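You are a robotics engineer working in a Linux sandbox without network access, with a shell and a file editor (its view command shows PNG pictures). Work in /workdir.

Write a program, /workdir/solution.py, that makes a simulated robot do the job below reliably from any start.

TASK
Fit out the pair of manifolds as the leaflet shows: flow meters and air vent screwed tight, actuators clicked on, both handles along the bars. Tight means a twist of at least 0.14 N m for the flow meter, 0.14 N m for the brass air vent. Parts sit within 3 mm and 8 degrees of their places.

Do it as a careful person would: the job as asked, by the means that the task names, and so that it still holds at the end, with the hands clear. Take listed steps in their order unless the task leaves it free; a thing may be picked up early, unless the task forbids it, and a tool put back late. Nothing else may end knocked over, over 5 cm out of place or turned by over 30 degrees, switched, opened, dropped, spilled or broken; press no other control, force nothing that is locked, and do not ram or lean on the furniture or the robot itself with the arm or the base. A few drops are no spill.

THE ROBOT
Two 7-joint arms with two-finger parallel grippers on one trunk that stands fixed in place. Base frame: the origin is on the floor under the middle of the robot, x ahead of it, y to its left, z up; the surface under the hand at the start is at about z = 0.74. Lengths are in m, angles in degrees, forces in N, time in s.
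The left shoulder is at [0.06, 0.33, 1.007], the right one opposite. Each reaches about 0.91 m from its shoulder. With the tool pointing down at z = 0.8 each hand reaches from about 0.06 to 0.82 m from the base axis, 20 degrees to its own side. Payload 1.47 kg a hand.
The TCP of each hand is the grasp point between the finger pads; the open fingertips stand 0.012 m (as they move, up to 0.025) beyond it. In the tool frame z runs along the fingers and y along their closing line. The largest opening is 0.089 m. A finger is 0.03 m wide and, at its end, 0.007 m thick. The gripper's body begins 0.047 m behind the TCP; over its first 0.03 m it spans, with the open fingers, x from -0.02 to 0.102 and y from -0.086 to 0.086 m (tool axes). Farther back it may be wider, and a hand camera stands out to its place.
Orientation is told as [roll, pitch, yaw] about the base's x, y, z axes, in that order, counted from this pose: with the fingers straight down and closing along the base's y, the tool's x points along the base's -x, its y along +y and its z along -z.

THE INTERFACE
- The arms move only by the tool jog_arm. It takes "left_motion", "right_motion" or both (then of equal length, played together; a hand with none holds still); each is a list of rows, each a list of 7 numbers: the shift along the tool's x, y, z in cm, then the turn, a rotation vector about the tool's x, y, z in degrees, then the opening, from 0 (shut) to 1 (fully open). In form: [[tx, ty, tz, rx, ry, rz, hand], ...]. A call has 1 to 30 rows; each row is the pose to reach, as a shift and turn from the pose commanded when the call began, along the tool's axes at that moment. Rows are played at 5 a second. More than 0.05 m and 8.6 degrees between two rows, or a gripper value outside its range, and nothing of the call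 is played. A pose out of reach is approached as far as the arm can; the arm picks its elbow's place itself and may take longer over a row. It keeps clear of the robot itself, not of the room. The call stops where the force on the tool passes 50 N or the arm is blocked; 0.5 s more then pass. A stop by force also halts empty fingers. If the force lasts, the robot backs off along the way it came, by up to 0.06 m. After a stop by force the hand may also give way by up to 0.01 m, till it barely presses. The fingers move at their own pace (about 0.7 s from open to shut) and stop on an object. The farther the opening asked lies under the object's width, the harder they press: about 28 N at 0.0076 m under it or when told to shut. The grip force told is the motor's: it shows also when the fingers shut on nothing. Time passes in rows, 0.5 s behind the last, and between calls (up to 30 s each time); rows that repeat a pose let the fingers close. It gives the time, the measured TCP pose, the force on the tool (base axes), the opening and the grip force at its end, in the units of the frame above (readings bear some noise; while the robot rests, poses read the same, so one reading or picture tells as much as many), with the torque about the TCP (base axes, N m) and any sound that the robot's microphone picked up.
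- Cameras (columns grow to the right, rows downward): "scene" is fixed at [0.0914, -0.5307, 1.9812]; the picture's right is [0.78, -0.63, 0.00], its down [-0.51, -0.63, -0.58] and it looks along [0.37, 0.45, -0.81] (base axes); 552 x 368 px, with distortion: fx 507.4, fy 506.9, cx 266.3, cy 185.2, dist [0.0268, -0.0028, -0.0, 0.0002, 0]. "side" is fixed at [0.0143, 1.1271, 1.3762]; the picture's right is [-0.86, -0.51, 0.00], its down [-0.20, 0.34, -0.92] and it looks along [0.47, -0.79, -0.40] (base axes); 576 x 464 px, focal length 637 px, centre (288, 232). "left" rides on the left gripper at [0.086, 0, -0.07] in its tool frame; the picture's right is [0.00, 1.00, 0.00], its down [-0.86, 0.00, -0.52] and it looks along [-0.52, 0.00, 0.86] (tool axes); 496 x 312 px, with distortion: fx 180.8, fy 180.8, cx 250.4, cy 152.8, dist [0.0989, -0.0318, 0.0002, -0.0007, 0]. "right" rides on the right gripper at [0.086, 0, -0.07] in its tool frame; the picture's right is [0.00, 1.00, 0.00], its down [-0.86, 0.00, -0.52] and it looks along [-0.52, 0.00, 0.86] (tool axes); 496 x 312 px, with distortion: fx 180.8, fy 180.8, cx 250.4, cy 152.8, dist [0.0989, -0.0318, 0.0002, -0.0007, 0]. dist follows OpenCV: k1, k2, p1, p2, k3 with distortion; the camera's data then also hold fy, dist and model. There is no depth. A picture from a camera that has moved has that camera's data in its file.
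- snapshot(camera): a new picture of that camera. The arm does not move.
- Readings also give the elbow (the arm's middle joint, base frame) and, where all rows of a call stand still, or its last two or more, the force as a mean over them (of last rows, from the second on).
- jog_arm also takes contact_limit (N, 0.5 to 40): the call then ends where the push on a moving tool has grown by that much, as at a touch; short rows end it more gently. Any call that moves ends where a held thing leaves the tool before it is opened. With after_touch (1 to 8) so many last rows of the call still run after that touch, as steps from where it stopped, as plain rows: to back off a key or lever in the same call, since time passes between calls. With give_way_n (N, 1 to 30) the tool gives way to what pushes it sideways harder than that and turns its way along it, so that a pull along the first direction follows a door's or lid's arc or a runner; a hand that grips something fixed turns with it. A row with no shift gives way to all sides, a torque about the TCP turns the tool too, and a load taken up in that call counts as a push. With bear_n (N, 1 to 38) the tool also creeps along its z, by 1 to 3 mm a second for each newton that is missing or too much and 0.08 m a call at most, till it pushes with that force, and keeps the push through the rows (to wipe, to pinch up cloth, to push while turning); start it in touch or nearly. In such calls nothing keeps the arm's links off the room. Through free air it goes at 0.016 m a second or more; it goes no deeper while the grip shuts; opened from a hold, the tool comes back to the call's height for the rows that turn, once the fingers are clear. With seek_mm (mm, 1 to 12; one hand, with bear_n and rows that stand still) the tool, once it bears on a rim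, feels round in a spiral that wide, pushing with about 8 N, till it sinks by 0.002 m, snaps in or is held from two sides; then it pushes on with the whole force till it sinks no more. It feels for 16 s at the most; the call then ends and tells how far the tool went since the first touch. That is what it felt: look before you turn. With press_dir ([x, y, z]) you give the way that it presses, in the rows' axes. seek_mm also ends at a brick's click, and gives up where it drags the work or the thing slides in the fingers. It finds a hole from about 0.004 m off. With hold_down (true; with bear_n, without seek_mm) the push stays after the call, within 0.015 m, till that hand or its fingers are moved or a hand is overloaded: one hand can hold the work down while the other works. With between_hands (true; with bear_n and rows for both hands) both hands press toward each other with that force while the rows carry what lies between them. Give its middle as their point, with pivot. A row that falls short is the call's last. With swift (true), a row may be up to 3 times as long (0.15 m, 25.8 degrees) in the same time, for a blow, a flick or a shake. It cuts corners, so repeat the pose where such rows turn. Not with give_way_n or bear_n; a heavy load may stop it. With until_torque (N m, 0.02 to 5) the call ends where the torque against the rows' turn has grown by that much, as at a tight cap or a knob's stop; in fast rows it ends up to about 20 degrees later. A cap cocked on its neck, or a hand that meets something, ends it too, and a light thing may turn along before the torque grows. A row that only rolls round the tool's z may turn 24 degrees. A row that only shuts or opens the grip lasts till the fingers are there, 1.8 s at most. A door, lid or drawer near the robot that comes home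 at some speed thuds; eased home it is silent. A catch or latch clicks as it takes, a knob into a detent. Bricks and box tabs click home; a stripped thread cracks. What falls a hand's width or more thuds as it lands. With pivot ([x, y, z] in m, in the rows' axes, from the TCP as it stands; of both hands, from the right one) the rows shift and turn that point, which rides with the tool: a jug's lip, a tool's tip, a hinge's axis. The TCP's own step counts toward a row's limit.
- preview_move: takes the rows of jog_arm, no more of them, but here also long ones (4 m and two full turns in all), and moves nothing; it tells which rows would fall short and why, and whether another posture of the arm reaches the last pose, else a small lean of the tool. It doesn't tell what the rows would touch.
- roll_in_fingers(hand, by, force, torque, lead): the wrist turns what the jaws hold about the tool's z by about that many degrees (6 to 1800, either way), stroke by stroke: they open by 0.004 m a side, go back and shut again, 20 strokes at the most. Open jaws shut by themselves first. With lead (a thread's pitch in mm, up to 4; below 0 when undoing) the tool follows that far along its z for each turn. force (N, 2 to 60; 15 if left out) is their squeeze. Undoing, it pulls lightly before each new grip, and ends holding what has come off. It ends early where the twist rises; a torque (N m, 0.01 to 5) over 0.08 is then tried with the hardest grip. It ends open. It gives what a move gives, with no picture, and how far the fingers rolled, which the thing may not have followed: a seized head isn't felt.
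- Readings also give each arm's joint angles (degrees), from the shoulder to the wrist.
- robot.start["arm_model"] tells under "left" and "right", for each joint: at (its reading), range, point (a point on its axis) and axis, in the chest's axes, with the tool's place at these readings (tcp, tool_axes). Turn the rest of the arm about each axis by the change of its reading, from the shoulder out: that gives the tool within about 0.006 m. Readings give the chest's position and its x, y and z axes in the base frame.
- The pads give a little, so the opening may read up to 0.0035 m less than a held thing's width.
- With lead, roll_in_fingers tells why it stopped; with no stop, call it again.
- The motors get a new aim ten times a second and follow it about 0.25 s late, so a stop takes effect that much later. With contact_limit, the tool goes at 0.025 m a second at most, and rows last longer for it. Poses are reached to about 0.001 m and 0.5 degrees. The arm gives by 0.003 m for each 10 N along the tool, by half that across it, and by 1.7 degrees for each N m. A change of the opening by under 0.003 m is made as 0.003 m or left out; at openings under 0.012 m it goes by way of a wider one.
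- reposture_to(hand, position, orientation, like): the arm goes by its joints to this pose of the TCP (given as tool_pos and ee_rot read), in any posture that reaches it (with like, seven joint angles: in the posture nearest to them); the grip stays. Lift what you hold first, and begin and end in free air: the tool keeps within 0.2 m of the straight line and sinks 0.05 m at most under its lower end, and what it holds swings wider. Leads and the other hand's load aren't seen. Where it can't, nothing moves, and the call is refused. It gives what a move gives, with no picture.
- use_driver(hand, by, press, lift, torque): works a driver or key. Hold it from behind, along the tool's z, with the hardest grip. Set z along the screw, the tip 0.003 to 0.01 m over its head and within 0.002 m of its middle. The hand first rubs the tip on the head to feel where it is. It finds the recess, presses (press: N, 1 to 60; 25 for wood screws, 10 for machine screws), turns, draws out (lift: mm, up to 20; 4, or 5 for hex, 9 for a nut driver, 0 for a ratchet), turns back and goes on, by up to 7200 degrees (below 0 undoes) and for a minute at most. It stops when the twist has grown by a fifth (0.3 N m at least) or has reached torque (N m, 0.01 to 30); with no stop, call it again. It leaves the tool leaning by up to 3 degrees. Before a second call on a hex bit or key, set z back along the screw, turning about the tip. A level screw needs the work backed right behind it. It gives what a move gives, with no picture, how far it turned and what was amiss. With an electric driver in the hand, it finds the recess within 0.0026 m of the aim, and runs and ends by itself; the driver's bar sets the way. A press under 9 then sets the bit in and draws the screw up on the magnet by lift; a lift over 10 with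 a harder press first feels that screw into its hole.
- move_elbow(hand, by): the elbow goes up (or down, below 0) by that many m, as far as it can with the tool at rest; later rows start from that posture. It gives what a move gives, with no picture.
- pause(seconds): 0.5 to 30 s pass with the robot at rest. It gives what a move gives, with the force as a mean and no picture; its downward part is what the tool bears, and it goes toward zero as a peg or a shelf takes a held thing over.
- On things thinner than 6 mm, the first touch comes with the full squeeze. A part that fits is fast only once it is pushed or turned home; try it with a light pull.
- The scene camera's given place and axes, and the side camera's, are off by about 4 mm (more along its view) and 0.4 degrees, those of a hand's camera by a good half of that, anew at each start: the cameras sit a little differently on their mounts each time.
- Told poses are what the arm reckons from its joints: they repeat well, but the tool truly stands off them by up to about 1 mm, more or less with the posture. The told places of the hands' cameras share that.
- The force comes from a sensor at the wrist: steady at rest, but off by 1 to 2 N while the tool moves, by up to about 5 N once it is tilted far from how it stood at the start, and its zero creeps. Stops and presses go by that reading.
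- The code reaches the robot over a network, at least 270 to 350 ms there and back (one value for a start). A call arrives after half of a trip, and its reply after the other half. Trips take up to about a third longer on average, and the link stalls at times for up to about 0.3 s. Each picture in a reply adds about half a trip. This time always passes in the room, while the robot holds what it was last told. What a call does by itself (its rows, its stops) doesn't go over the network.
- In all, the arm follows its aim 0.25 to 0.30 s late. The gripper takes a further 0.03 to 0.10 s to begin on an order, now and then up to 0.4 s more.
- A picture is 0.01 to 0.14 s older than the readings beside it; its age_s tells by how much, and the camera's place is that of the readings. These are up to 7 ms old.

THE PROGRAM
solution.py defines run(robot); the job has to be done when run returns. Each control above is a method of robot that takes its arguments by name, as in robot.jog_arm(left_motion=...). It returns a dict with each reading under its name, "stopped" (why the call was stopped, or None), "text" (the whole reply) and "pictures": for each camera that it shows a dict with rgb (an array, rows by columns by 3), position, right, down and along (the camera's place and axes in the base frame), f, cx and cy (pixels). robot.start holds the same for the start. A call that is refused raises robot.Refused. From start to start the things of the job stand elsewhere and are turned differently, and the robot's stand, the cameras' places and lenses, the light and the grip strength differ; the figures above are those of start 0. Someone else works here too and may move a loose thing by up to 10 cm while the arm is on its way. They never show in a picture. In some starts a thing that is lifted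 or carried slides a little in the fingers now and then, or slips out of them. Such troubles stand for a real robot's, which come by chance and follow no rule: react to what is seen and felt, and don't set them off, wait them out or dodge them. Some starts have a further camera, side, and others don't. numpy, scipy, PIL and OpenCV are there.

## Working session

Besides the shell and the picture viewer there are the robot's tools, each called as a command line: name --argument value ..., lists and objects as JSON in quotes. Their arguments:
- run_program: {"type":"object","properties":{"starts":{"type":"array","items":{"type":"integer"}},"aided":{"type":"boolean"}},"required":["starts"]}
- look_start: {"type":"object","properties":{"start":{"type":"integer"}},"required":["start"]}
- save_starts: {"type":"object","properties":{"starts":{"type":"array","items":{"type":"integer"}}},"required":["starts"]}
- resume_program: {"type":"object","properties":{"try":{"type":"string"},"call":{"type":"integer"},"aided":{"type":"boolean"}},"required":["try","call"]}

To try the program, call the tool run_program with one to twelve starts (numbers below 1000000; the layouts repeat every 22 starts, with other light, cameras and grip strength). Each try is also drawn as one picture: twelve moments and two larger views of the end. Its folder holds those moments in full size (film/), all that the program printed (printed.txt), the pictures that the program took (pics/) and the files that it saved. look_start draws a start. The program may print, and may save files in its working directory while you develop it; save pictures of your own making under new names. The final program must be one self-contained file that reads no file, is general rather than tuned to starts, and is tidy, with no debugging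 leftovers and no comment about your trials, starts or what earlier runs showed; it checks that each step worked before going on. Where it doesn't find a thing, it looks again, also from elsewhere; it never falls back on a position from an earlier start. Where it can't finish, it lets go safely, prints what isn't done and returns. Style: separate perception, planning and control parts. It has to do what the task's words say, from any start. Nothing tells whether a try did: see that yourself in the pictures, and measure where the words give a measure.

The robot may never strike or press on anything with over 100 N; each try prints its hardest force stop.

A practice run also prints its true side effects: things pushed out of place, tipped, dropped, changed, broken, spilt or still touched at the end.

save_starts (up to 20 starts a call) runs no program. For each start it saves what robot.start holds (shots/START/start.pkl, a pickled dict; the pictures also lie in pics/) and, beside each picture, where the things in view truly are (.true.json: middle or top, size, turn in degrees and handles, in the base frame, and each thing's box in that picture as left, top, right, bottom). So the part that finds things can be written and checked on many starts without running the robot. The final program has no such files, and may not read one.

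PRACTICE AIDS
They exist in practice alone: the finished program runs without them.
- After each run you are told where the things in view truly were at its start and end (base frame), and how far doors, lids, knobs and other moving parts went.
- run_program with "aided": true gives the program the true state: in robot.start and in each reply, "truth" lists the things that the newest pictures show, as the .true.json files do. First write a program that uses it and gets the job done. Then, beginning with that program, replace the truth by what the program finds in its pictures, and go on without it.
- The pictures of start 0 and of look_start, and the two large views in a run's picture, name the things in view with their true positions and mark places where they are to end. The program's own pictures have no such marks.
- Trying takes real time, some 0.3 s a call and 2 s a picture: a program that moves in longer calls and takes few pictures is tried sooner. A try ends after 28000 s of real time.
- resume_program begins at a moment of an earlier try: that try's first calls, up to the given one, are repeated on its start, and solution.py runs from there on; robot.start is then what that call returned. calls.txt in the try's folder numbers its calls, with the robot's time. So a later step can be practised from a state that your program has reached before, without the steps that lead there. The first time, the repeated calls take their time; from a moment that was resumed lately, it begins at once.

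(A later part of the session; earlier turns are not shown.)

run_program --starts '[22,23,24,25,26,27,28,29,30,31,32]' --aided true

```text
start 22: the program ran to its end; ended at 67 s after 33 calls; force stops 0; side effects: none; picture: runs/012_start22/film.png
truly, at the start (base frame, m): red lock ring middle [0.703, 0.276, 0.747], turned -96.0 degrees; red lock ring middle [0.731, 0.348, 0.747], turned -91.0 degrees; red lock ring middle [0.781, 0.209, 0.747], turned -95.0 degrees; red lock ring middle [0.906, 0.318, 0.747], turned -67.0 degrees; red thermometer middle [0.667, -0.339, 0.764], turned -96.0 degrees; red butterfly handle middle [0.542, 0.448, 0.752], turned -39.0 degrees; blue thermometer middle [0.674, -0.269, 0.764], turned -96.0 degrees; blue butterfly handle middle [0.724, 0.44, 0.752], turned 9.0 degrees; flow meter middle [0.54, -0.254, 0.785], turned -96.0 degrees; valve actuator middle [0.471, 0.195, 0.766], turned -103.0 degrees; flow meter middle [0.605, -0.261, 0.785], turned -81.0 degrees; valve actuator middle [0.561, 0.33, 0.766], turned -62.0 degrees; flow meter middle [0.532, -0.324, 0.785], turned -66.0 degrees; valve actuator middle [0.633, 0.261, 0.766], turned -73.0 degrees; flow meter middle [0.597, -0.331, 0.785], turned -51.0 degrees; valve actuator middle [0.668, 0.368, 0.766], turned -113.0 degrees
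truly, at the end (base frame, m): red lock ring middle [0.703, 0.276, 0.747], turned -96.0 degrees; red lock ring middle [0.731, 0.348, 0.747], turned -91.0 degrees; red lock ring middle [0.781, 0.209, 0.747], turned -95.0 degrees; red lock ring middle [0.906, 0.318, 0.747], turned -67.0 degrees; red thermometer middle [0.667, -0.339, 0.764], turned -96.0 degrees; red butterfly handle middle [0.542, 0.448, 0.752], turned -39.0 degrees; blue thermometer middle [0.674, -0.269, 0.764], turned -96.0 degrees; blue butterfly handle middle [0.724, 0.44, 0.752], turned 9.0 degrees; flow meter middle [0.54, -0.254, 0.785], turned -96.0 degrees; valve actuator middle [0.471, 0.195, 0.766], turned -103.0 degrees; flow meter middle [0.605, -0.261, 0.785], turned -81.0 degrees; valve actuator middle [0.561, 0.33, 0.766], turned -62.0 degrees; flow meter middle [0.532, -0.324, 0.785], turned -66.0 degrees; valve actuator middle [0.633, 0.261, 0.766], turned -73.0 degrees; flow meter middle [0.597, -0.331, 0.785], turned -51.0 degrees; valve actuator middle [0.668, 0.368, 0.766], turned -113.0 degrees

start 23: the program ran to its end; ended at 64 s after 33 calls; force stops 0; side effects: none; picture: runs/012_start23/film.png
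truly, at the start (base frame, m): red lock ring middle [0.691, 0.262, 0.747], turned -93.0 degrees; red lock ring middle [0.697, 0.408, 0.747], turned -92.0 degrees; red lock ring middle [0.892, 0.277, 0.747], turned -121.0 degrees; red lock ring middle [0.834, 0.286, 0.747], turned -112.0 degrees; red thermometer middle [0.754, -0.351, 0.764], turned -67.0 degrees; red butterfly handle middle [0.584, 0.405, 0.752], turned -13.0 degrees; blue thermometer middle [0.726, -0.287, 0.764], turned -67.0 degrees; blue butterfly handle middle [0.66, 0.343, 0.752], turned -4.0 degrees; flow meter middle [0.602, -0.34, 0.785], turned -67.0 degrees; valve actuator middle [0.453, 0.168, 0.766], turned -90.0 degrees; flow meter middle [0.662, -0.314, 0.785], turned -52.0 degrees; valve actuator middle [0.517, 0.335, 0.766], turned -75.0 degrees; flow meter middle [0.63, -0.404, 0.785], turned -37.0 degrees; valve actuator middle [0.775, 0.204, 0.766], turned -115.0 degrees; flow meter middle [0.69, -0.379, 0.785], turned -22.0 degrees; valve actuator middle [0.585, 0.316, 0.766], turned -104.0 degrees
truly, at the end (base frame, m): red lock ring middle [0.691, 0.262, 0.747], turned -93.0 degrees; red lock ring middle [0.697, 0.408, 0.747], turned -92.0 degrees; red lock ring middle [0.892, 0.277, 0.747], turned -121.0 degrees; red lock ring middle [0.834, 0.286, 0.747], turned -112.0 degrees; red thermometer middle [0.754, -0.351, 0.764], turned -67.0 degrees; red butterfly handle middle [0.584, 0.405, 0.752], turned -13.0 degrees; blue thermometer middle [0.726, -0.287, 0.764], turned -67.0 degrees; blue butterfly handle middle [0.66, 0.343, 0.752], turned -4.0 degrees; flow meter middle [0.602, -0.34, 0.785], turned -67.0 degrees; valve actuator middle [0.453, 0.168, 0.766],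 turned -90.0 degrees; flow meter middle [0.662, -0.314, 0.785], turned -52.0 degrees; valve actuator middle [0.517, 0.335, 0.766], turned -75.0 degrees; flow meter middle [0.63, -0.404, 0.785], turned -37.0 degrees; valve actuator middle [0.775, 0.204, 0.766], turned -115.0 degrees; flow meter middle [0.69, -0.379, 0.785], turned -22.0 degrees; valve actuator middle [0.585, 0.316, 0.766], turned -104.0 degrees

start 24: the program ran to its end; ended at 63 s after 33 calls; force stops 0; side effects: none; picture: runs/012_start24/film.png
truly, at the start (base frame, m): red lock ring middle [0.736, 0.305, 0.747], turned -116.0 degrees; red lock ring middle [0.73, 0.36, 0.747], turned -90.0 degrees; red lock ring middle [0.905, 0.273, 0.747], turned -107.0 degrees; red lock ring middle [0.812, 0.276, 0.747], turned -94.0 degrees; red thermometer middle [0.683, -0.333, 0.764], turned -84.0 degrees; red butterfly handle middle [0.702, 0.479, 0.752], turned -7.0 degrees; blue thermometer middle [0.676, -0.264, 0.764], turned -84.0 degrees; blue butterfly handle middle [0.784, 0.418, 0.752], turned 18.0 degrees; flow meter middle [0.542, -0.277, 0.785], turned -84.0 degrees; valve actuator middle [0.548, 0.307, 0.766], turned -75.0 degrees; flow meter middle [0.607, -0.271, 0.785], turned -69.0 degrees; valve actuator middle [0.477, 0.294, 0.766], turned -56.0 degrees; flow meter middle [0.549, -0.347, 0.785], turned -54.0 degrees; valve actuator middle [0.662, 0.262, 0.766], turned -83.0 degrees; flow meter middle [0.614, -0.34, 0.785], turned -39.0 degrees; valve actuator middle [0.67, 0.363, 0.766], turned -67.0 degrees
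truly, at the end (base frame, m): red lock ring middle [0.736, 0.305, 0.747], turned -116.0 degrees; red lock ring middle [0.73, 0.36, 0.747], turned -90.0 degrees; red lock ring middle [0.905, 0.273, 0.747], turned -107.0 degrees; red lock ring middle [0.812, 0.276, 0.747], turned -94.0 degrees; red thermometer middle [0.683, -0.333, 0.764], turned -84.0 degrees; red butterfly handle middle [0.702, 0.479, 0.752], turned -7.0 degrees; blue thermometer middle [0.676, -0.264, 0.764], turned -84.0 degrees; blue butterfly handle middle [0.784, 0.418, 0.752], turned 18.0 degrees; flow meter middle [0.542, -0.277, 0.785], turned -84.0 degrees; valve actuator middle [0.548, 0.307, 0.766], turned -75.0 degrees; flow meter middle [0.607, -0.271, 0.785], turned -69.0 degrees; valve actuator middle [0.477, 0.294, 0.766], turned -56.0 degrees; flow meter middle [0.549, -0.347, 0.785], turned -54.0 degrees; valve actuator middle [0.662, 0.262, 0.766], turned -83.0 degrees; flow meter middle [0.614, -0.34, 0.785], turned -39.0 degrees; valve actuator middle [0.67, 0.363, 0.766], turned -67.0 degrees

start 25: the program ran to its end; ended at 64 s after 33 calls; force stops 0; side effects: none; picture: runs/012_start25/film.png
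truly, at the start (base frame, m): red lock ring middle [0.702, 0.297, 0.747], turned -68.0 degrees; red lock ring middle [0.727, 0.386, 0.747], turned -93.0 degrees; red lock ring middle [0.807, 0.293, 0.747], turned -73.0 degrees; red lock ring middle [0.882, 0.276, 0.747], turned -88.0 degrees; red thermometer middle [0.665, -0.321, 0.764], turned -88.0 degrees; red butterfly handle middle [0.538, 0.385, 0.752], turned -41.0 degrees; blue thermometer middle [0.663, -0.251, 0.764], turned -88.0 degrees; blue butterfly handle middle [0.675, 0.474, 0.752], turned -3.0 degrees; flow meter middle [0.528, -0.255, 0.785], turned -88.0 degrees; valve actuator middle [0.527, 0.228, 0.766], turned -89.0 degrees; flow meter middle [0.593, -0.253, 0.785], turned -73.0 degrees; valve actuator middle [0.544, 0.297, 0.766], turned -79.0 degrees; flow meter middle [0.53, -0.325, 0.785], turned -58.0 degrees; valve actuator middle [0.629, 0.29, 0.766], turned -104.0 degrees; flow meter middle [0.595, -0.323, 0.785], turned -43.0 degrees; valve actuator middle [0.647, 0.373, 0.766], turned -82.0 degrees
truly, at the end (base frame, m): red lock ring middle [0.702, 0.297, 0.747], turned -68.0 degrees; red lock ring middle [0.727, 0.386, 0.747], turned -93.0 degrees; red lock ring middle [0.807, 0.293, 0.747], turned -73.0 degrees; red lock ring middle [0.882, 0.276, 0.747], turned -88.0 degrees; red thermometer middle [0.665, -0.321, 0.764], turned -88.0 degrees; red butterfly handle middle [0.538, 0.385, 0.752], turned -41.0 degrees; blue thermometer middle [0.663, -0.251, 0.764], turned -88.0 degrees; blue butterfly handle middle [0.675, 0.474, 0.752], turned -3.0 degrees; flow meter middle [0.528, -0.255, 0.785], turned -88.0 degrees; valve actuator middle [0.527, 0.228, 0.766],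 turned -89.0 degrees; flow meter middle [0.593, -0.253, 0.785], turned -73.0 degrees; valve actuator middle [0.544, 0.297, 0.766], turned -79.0 degrees; flow meter middle [0.53, -0.325, 0.785], turned -58.0 degrees; valve actuator middle [0.629, 0.29, 0.766], turned -104.0 degrees; flow meter middle [0.595, -0.323, 0.785], turned -43.0 degrees; valve actuator middle [0.647, 0.373, 0.766], turned -82.0 degrees

start 26: the program ran to its end; ended at 64 s after 33 calls; force stops 0; side effects: none; picture: runs/012_start26/film.png
truly, at the start (base frame, m): red lock ring middle [0.73, 0.256, 0.747], turned -119.0 degrees; red lock ring middle [0.732, 0.32, 0.747], turned -98.0 degrees; red lock ring middle [0.838, 0.282, 0.747], turned -72.0 degrees; red lock ring middle [0.753, 0.381, 0.747], turned -71.0 degrees; red thermometer middle [0.622, -0.368, 0.764], turned -107.0 degrees; red butterfly handle middle [0.638, 0.424, 0.752], turned 6.0 degrees; blue thermometer middle [0.643, -0.301, 0.764], turned -107.0 degrees; blue butterfly handle middle [0.76, 0.434, 0.752], turned -12.0 degrees; flow meter middle [0.514, -0.261, 0.785], turned -107.0 degrees; valve actuator middle [0.523, 0.324, 0.766], turned -97.0 degrees; flow meter middle [0.576, -0.281, 0.785], turned -92.0 degrees; valve actuator middle [0.556, 0.4, 0.766], turned -72.0 degrees; flow meter middle [0.493, -0.328, 0.785], turned -77.0 degrees; valve actuator middle [0.591, 0.281, 0.766], turned -76.0 degrees; flow meter middle [0.555, -0.348, 0.785], turned -62.0 degrees; valve actuator middle [0.662, 0.346, 0.766], turned -95.0 degrees
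truly, at the end (base frame, m): red lock ring middle [0.73, 0.256, 0.747], turned -119.0 degrees; red lock ring middle [0.732, 0.32, 0.747], turned -98.0 degrees; red lock ring middle [0.838, 0.282, 0.747], turned -72.0 degrees; red lock ring middle [0.753, 0.381, 0.747], turned -71.0 degrees; red thermometer middle [0.622, -0.368, 0.764], turned -107.0 degrees; red butterfly handle middle [0.638, 0.424, 0.752], turned 6.0 degrees; blue thermometer middle [0.643, -0.301, 0.764], turned -107.0 degrees; blue butterfly handle middle [0.76, 0.434, 0.752], turned -12.0 degrees; flow meter middle [0.514, -0.261, 0.785], turned -107.0 degrees; valve actuator middle [0.523, 0.324, 0.766], turned -97.0 degrees; flow meter middle [0.576, -0.281, 0.785], turned -92.0 degrees; valve actuator middle [0.556, 0.4, 0.766], turned -72.0 degrees; flow meter middle [0.493, -0.328, 0.785], turned -77.0 degrees; valve actuator middle [0.591, 0.281, 0.766], turned -76.0 degrees; flow meter middle [0.555, -0.348, 0.785], turned -62.0 degrees; valve actuator middle [0.662, 0.346, 0.766], turned -95.0 degrees

start 27: the program ran to its end; ended at 64 s after 33 calls; force stops 0; side effects: none; picture: runs/012_start27/film.png
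truly, at the start (base frame, m): red lock ring middle [0.724, 0.214, 0.747], turned -58.0 degrees; red lock ring middle [0.678, 0.458, 0.747], turned -127.0 degrees; red lock ring middle [0.71, 0.326, 0.747], turned -63.0 degrees; red lock ring middle [0.735, 0.427, 0.747], turned -89.0 degrees; red thermometer middle [0.674, -0.312, 0.764], turned -96.0 degrees; red butterfly handle middle [0.563, 0.521, 0.752], turned -15.0 degrees; blue thermometer middle [0.682, -0.243, 0.764], turned -96.0 degrees; blue butterfly handle middle [0.808, 0.445, 0.752], turned -29.0 degrees; flow meter middle [0.548, -0.228, 0.785], turned -96.0 degrees; valve actuator middle [0.479, 0.321, 0.766], turned -95.0 degrees; flow meter middle [0.612, -0.235, 0.785], turned -81.0 degrees; valve actuator middle [0.512, 0.442, 0.766], turned -73.0 degrees; flow meter middle [0.54, -0.297, 0.785], turned -66.0 degrees; valve actuator middle [0.573, 0.353, 0.766], turned -111.0 degrees; flow meter middle [0.604, -0.304, 0.785], turned -51.0 degrees; valve actuator middle [0.605, 0.421, 0.766], turned -85.0 degrees
truly, at the end (base frame, m): red lock ring middle [0.724, 0.214, 0.747], turned -58.0 degrees; red lock ring middle [0.678, 0.458, 0.747], turned -127.0 degrees; red lock ring middle [0.71, 0.326, 0.747], turned -63.0 degrees; red lock ring middle [0.735, 0.427, 0.747], turned -89.0 degrees; red thermometer middle [0.674, -0.312, 0.764], turned -96.0 degrees; red butterfly handle middle [0.563, 0.521, 0.752], turned -15.0 degrees; blue thermometer middle [0.682, -0.243, 0.764], turned -96.0 degrees; blue butterfly handle middle [0.808, 0.445, 0.752], turned -29.0 degrees; flow meter middle [0.548, -0.228, 0.785], turned -96.0 degrees; valve actuator middle [0.479, 0.321, 0.766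], turned -95.0 degrees; flow meter middle [0.612, -0.235, 0.785], turned -81.0 degrees; valve actuator middle [0.512, 0.442, 0.766], turned -73.0 degrees; flow meter middle [0.54, -0.297, 0.785], turned -66.0 degrees; valve actuator middle [0.573, 0.353, 0.766], turned -111.0 degrees; flow meter middle [0.604, -0.304, 0.785], turned -51.0 degrees; valve actuator middle [0.605, 0.421, 0.766], turned -85.0 degrees

start 28: the program ran to its end; ended at 63 s after 33 calls; force stops 0; side effects: none; picture: runs/012_start28/film.png
truly, at the start (base frame, m): red lock ring middle [0.686, 0.28, 0.747], turned -116.0 degrees; red lock ring middle [0.603, 0.301, 0.747], turned -77.0 degrees; red lock ring middle [0.734, 0.363, 0.747], turned -55.0 degrees; red lock ring middle [0.898, 0.332, 0.747], turned -117.0 degrees; red thermometer middle [0.638, -0.358, 0.764], turned -61.0 degrees; red butterfly handle middle [0.518, 0.353, 0.752], turned -7.0 degrees; blue thermometer middle [0.603, -0.297, 0.764], turned -61.0 degrees; blue butterfly handle middle [0.712, 0.455, 0.752], turned 7.0 degrees; flow meter middle [0.486, -0.364, 0.785], turned -61.0 degrees; valve actuator middle [0.538, 0.298, 0.766], turned -83.0 degrees; flow meter middle [0.542, -0.332, 0.785], turned -46.0 degrees; valve actuator middle [0.46, 0.28, 0.766], turned -85.0 degrees; flow meter middle [0.52, -0.425, 0.785], turned -31.0 degrees; valve actuator middle [0.777, 0.172, 0.766], turned -91.0 degrees; flow meter middle [0.577, -0.393, 0.785], turned -16.0 degrees; valve actuator middle [0.594, 0.376, 0.766], turned -82.0 degrees
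truly, at the end (base frame, m): red lock ring middle [0.686, 0.28, 0.747], turned -116.0 degrees; red lock ring middle [0.603, 0.301, 0.747], turned -77.0 degrees; red lock ring middle [0.734, 0.363, 0.747], turned -55.0 degrees; red lock ring middle [0.898, 0.332, 0.747], turned -117.0 degrees; red thermometer middle [0.638, -0.358, 0.764], turned -61.0 degrees; red butterfly handle middle [0.518, 0.353, 0.752], turned -7.0 degrees; blue thermometer middle [0.603, -0.297, 0.764], turned -61.0 degrees; blue butterfly handle middle [0.712, 0.455, 0.752], turned 7.0 degrees; flow meter middle [0.486, -0.364, 0.785], turned -61.0 degrees; valve actuator middle [0.538, 0.298, 0.766], turned -83.0 degrees; flow meter middle [0.542, -0.332, 0.785], turned -46.0 degrees; valve actuator middle [0.46, 0.28, 0.766], turned -85.0 degrees; flow meter middle [0.52, -0.425, 0.785], turned -31.0 degrees; valve actuator middle [0.777, 0.172, 0.766], turned -91.0 degrees; flow meter middle [0.577, -0.393, 0.785], turned -16.0 degrees; valve actuator middle [0.594, 0.376, 0.766], turned -82.0 degrees

start 29: the program ran to its end; ended at 61 s after 33 calls; force stops 0; side effects: none; picture: runs/012_start29/film.png
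truly, at the start (base frame, m): red lock ring middle [0.708, 0.254, 0.747], turned -103.0 degrees; red lock ring middle [0.642, 0.409, 0.747], turned -106.0 degrees; red lock ring middle [0.872, 0.286, 0.747], turned -115.0 degrees; red lock ring middle [0.745, 0.33, 0.747], turned -108.0 degrees; red thermometer middle [0.76, -0.346, 0.764], turned -81.0 degrees; red butterfly handle middle [0.667, 0.33, 0.752], turned -8.0 degrees; blue thermometer middle [0.75, -0.276, 0.764], turned -81.0 degrees; blue butterfly handle middle [0.859, 0.382, 0.752], turned 20.0 degrees; flow meter middle [0.616, -0.297, 0.785], turned -81.0 degrees; valve actuator middle [0.505, 0.183, 0.766], turned -66.0 degrees; flow meter middle [0.68, -0.287, 0.785], turned -66.0 degrees; valve actuator middle [0.526, 0.259, 0.766], turned -99.0 degrees; flow meter middle [0.627, -0.366, 0.785], turned -51.0 degrees; valve actuator middle [0.773, 0.232, 0.766], turned -89.0 degrees; flow meter middle [0.691, -0.356, 0.785], turned -36.0 degrees; valve actuator middle [0.523, 0.323, 0.766], turned -104.0 degrees
truly, at the end (base frame, m): red lock ring middle [0.708, 0.254, 0.747], turned -103.0 degrees; red lock ring middle [0.642, 0.409, 0.747], turned -106.0 degrees; red lock ring middle [0.872, 0.286, 0.747], turned -115.0 degrees; red lock ring middle [0.745, 0.33, 0.747], turned -108.0 degrees; red thermometer middle [0.76, -0.346, 0.764], turned -81.0 degrees; red butterfly handle middle [0.667, 0.33, 0.752], turned -8.0 degrees; blue thermometer middle [0.75, -0.276, 0.764], turned -81.0 degrees; blue butterfly handle middle [0.859, 0.382, 0.752], turned 20.0 degrees; flow meter middle [0.616, -0.297, 0.785], turned -81.0 degrees; valve actuator middle [0.505, 0.183, 0.766], turned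 -66.0 degrees; flow meter middle [0.68, -0.287, 0.785], turned -66.0 degrees; valve actuator middle [0.526, 0.259, 0.766], turned -99.0 degrees; flow meter middle [0.627, -0.366, 0.785], turned -51.0 degrees; valve actuator middle [0.773, 0.232, 0.766], turned -89.0 degrees; flow meter middle [0.691, -0.356, 0.785], turned -36.0 degrees; valve actuator middle [0.523, 0.323, 0.766], turned -104.0 degrees

start 30: the program ran to its end; ended at 59 s after 33 calls; force stops 0; side effects: none; picture: runs/012_start30/film.png
truly, at the start (base frame, m): red lock ring middle [0.686, 0.282, 0.747], turned -87.0 degrees; red lock ring middle [0.64, 0.348, 0.747], turned -76.0 degrees; red lock ring middle [0.733, 0.357, 0.747], turned -104.0 degrees; red lock ring middle [0.819, 0.289, 0.747], turned -98.0 degrees; red thermometer middle [0.643, -0.389, 0.764], turned -87.0 degrees; red butterfly handle middle [0.657, 0.473, 0.752], turned 14.0 degrees; blue thermometer middle [0.64, -0.319, 0.764], turned -87.0 degrees; blue butterfly handle middle [0.613, 0.409, 0.752], turned 34.0 degrees; flow meter middle [0.505, -0.325, 0.785], turned -87.0 degrees; valve actuator middle [0.51, 0.196, 0.766], turned -92.0 degrees; flow meter middle [0.57, -0.322, 0.785], turned -72.0 degrees; valve actuator middle [0.506, 0.34, 0.766], turned -62.0 degrees; flow meter middle [0.508, -0.395, 0.785], turned -57.0 degrees; valve actuator middle [0.782, 0.212, 0.766], turned -101.0 degrees; flow meter middle [0.573, -0.392, 0.785], turned -42.0 degrees; valve actuator middle [0.578, 0.292, 0.766], turned -71.0 degrees
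truly, at the end (base frame, m): red lock ring middle [0.686, 0.282, 0.747], turned -87.0 degrees; red lock ring middle [0.64, 0.348, 0.747], turned -76.0 degrees; red lock ring middle [0.733, 0.357, 0.747], turned -104.0 degrees; red lock ring middle [0.819, 0.289, 0.747], turned -98.0 degrees; red thermometer middle [0.643, -0.389, 0.764], turned -87.0 degrees; red butterfly handle middle [0.657, 0.473, 0.752], turned 14.0 degrees; blue thermometer middle [0.64, -0.319, 0.764], turned -87.0 degrees; blue butterfly handle middle [0.613, 0.409, 0.752], turned 34.0 degrees; flow meter middle [0.505, -0.325, 0.785], turned -87.0 degrees; valve actuator middle [0.51, 0.196, 0.766], turned -92.0 degrees; flow meter middle [0.57, -0.322, 0.785], turned -72.0 degrees; valve actuator middle [0.506, 0.34, 0.766], turned -62.0 degrees; flow meter middle [0.508, -0.395, 0.785], turned -57.0 degrees; valve actuator middle [0.782, 0.212, 0.766], turned -101.0 degrees; flow meter middle [0.573, -0.392, 0.785], turned -42.0 degrees; valve actuator middle [0.578, 0.292, 0.766], turned -71.0 degrees

start 31: the program ran to its end; ended at 68 s after 33 calls; force stops 0; side effects: none; picture: runs/012_start31/film.png
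truly, at the start (base frame, m): red lock ring middle [0.729, 0.281, 0.747], turned -116.0 degrees; red lock ring middle [0.67, 0.263, 0.747], turned -89.0 degrees; red lock ring middle [0.89, 0.283, 0.747], turned -86.0 degrees; red lock ring middle [0.883, 0.343, 0.747], turned -104.0 degrees; red thermometer middle [0.701, -0.347, 0.764], turned -63.0 degrees; red butterfly handle middle [0.655, 0.439, 0.752], turned 27.0 degrees; blue thermometer middle [0.67, -0.284, 0.764], turned -63.0 degrees; blue butterfly handle middle [0.844, 0.418, 0.752], turned 23.0 degrees; flow meter middle [0.549, -0.345, 0.785], turned -63.0 degrees; valve actuator middle [0.499, 0.315, 0.766], turned -96.0 degrees; flow meter middle [0.607, -0.315, 0.785], turned -48.0 degrees; valve actuator middle [0.564, 0.349, 0.766], turned -87.0 degrees; flow meter middle [0.581, -0.407, 0.785], turned -33.0 degrees; valve actuator middle [0.773, 0.185, 0.766], turned -65.0 degrees; flow meter middle [0.639, -0.378, 0.785], turned -18.0 degrees; valve actuator middle [0.572, 0.255, 0.766], turned -75.0 degrees
truly, at the end (base frame, m): red lock ring middle [0.729, 0.281, 0.747], turned -116.0 degrees; red lock ring middle [0.67, 0.263, 0.747], turned -89.0 degrees; red lock ring middle [0.89, 0.283, 0.747], turned -86.0 degrees; red lock ring middle [0.883, 0.343, 0.747], turned -104.0 degrees; red thermometer middle [0.701, -0.347, 0.764], turned -63.0 degrees; red butterfly handle middle [0.655, 0.439, 0.752], turned 27.0 degrees; blue thermometer middle [0.67, -0.284, 0.764], turned -63.0 degrees; blue butterfly handle middle [0.844, 0.418, 0.752], turned 23.0 degrees; flow meter middle [0.549, -0.345, 0.785], turned -63.0 degrees; valve actuator middle [0.499, 0.315, 0.766], turned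 -96.0 degrees; flow meter middle [0.607, -0.315, 0.785], turned -48.0 degrees; valve actuator middle [0.564, 0.349, 0.766], turned -87.0 degrees; flow meter middle [0.581, -0.407, 0.785], turned -33.0 degrees; valve actuator middle [0.773, 0.185, 0.766], turned -65.0 degrees; flow meter middle [0.639, -0.378, 0.785], turned -18.0 degrees; valve actuator middle [0.572, 0.255, 0.766], turned -75.0 degrees

start 32: the program ran to its end; ended at 64 s after 33 calls; force stops 0; side effects: none; picture: runs/012_start32/film.png
truly, at the start (base frame, m): red lock ring middle [0.715, 0.274, 0.747], turned -115.0 degrees; red lock ring middle [0.633, 0.416, 0.747], turned -80.0 degrees; red lock ring middle [0.828, 0.301, 0.747], turned -127.0 degrees; red lock ring middle [0.726, 0.396, 0.747], turned -118.0 degrees; red thermometer middle [0.758, -0.363, 0.764], turned -70.0 degrees; red butterfly handle middle [0.624, 0.482, 0.752], turned -15.0 degrees; blue thermometer middle [0.735, -0.297, 0.764], turned -70.0 degrees; blue butterfly handle middle [0.858, 0.426, 0.752], turned -11.0 degrees; flow meter middle [0.608, -0.343, 0.785], turned -70.0 degrees; valve actuator middle [0.556, 0.291, 0.766], turned -81.0 degrees; flow meter middle [0.669, -0.321, 0.785], turned -55.0 degrees; valve actuator middle [0.57, 0.399, 0.766], turned -92.0 degrees; flow meter middle [0.631, -0.409, 0.785], turned -40.0 degrees; valve actuator middle [0.627, 0.282, 0.766], turned -72.0 degrees; flow meter middle [0.693, -0.387, 0.785], turned -25.0 degrees; valve actuator middle [0.636, 0.348, 0.766], turned -96.0 degrees
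truly, at the end (base frame, m): red lock ring middle [0.715, 0.274, 0.747], turned -115.0 degrees; red lock ring middle [0.633, 0.416, 0.747], turned -80.0 degrees; red lock ring middle [0.828, 0.301, 0.747], turned -127.0 degrees; red lock ring middle [0.726, 0.396, 0.747], turned -118.0 degrees; red thermometer middle [0.758, -0.363, 0.764], turned -70.0 degrees; red butterfly handle middle [0.624, 0.482, 0.752], turned -15.0 degrees; blue thermometer middle [0.735, -0.297, 0.764], turned -70.0 degrees; blue butterfly handle middle [0.858, 0.426, 0.752], turned -11.0 degrees; flow meter middle [0.608, -0.343, 0.785], turned -70.0 degrees; valve actuator middle [0.556, 0.291, 0.766], turned -81.0 degrees; flow meter middle [0.669, -0.321, 0.785], turned -55.0 degrees; valve actuator middle [0.57, 0.399, 0.766], turned -92.0 degrees; flow meter middle [0.631, -0.409, 0.785], turned -40.0 degrees; valve actuator middle [0.627, 0.282, 0.766], turned -72.0 degrees; flow meter middle [0.693, -0.387, 0.785], turned -25.0 degrees; valve actuator middle [0.636, 0.348, 0.766], turned -96.0 degrees
```

```bash
ls /workdir/runs
```

```text
003_start3
004_start3
005_start0
006_start0
007_start0
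008_start0
009_start0
010_start0
011_start0
012_start22
012_start23
012_start24
012_start25
012_start26
012_start27
012_start28
012_start29
012_start30
012_start31
012_start32
```

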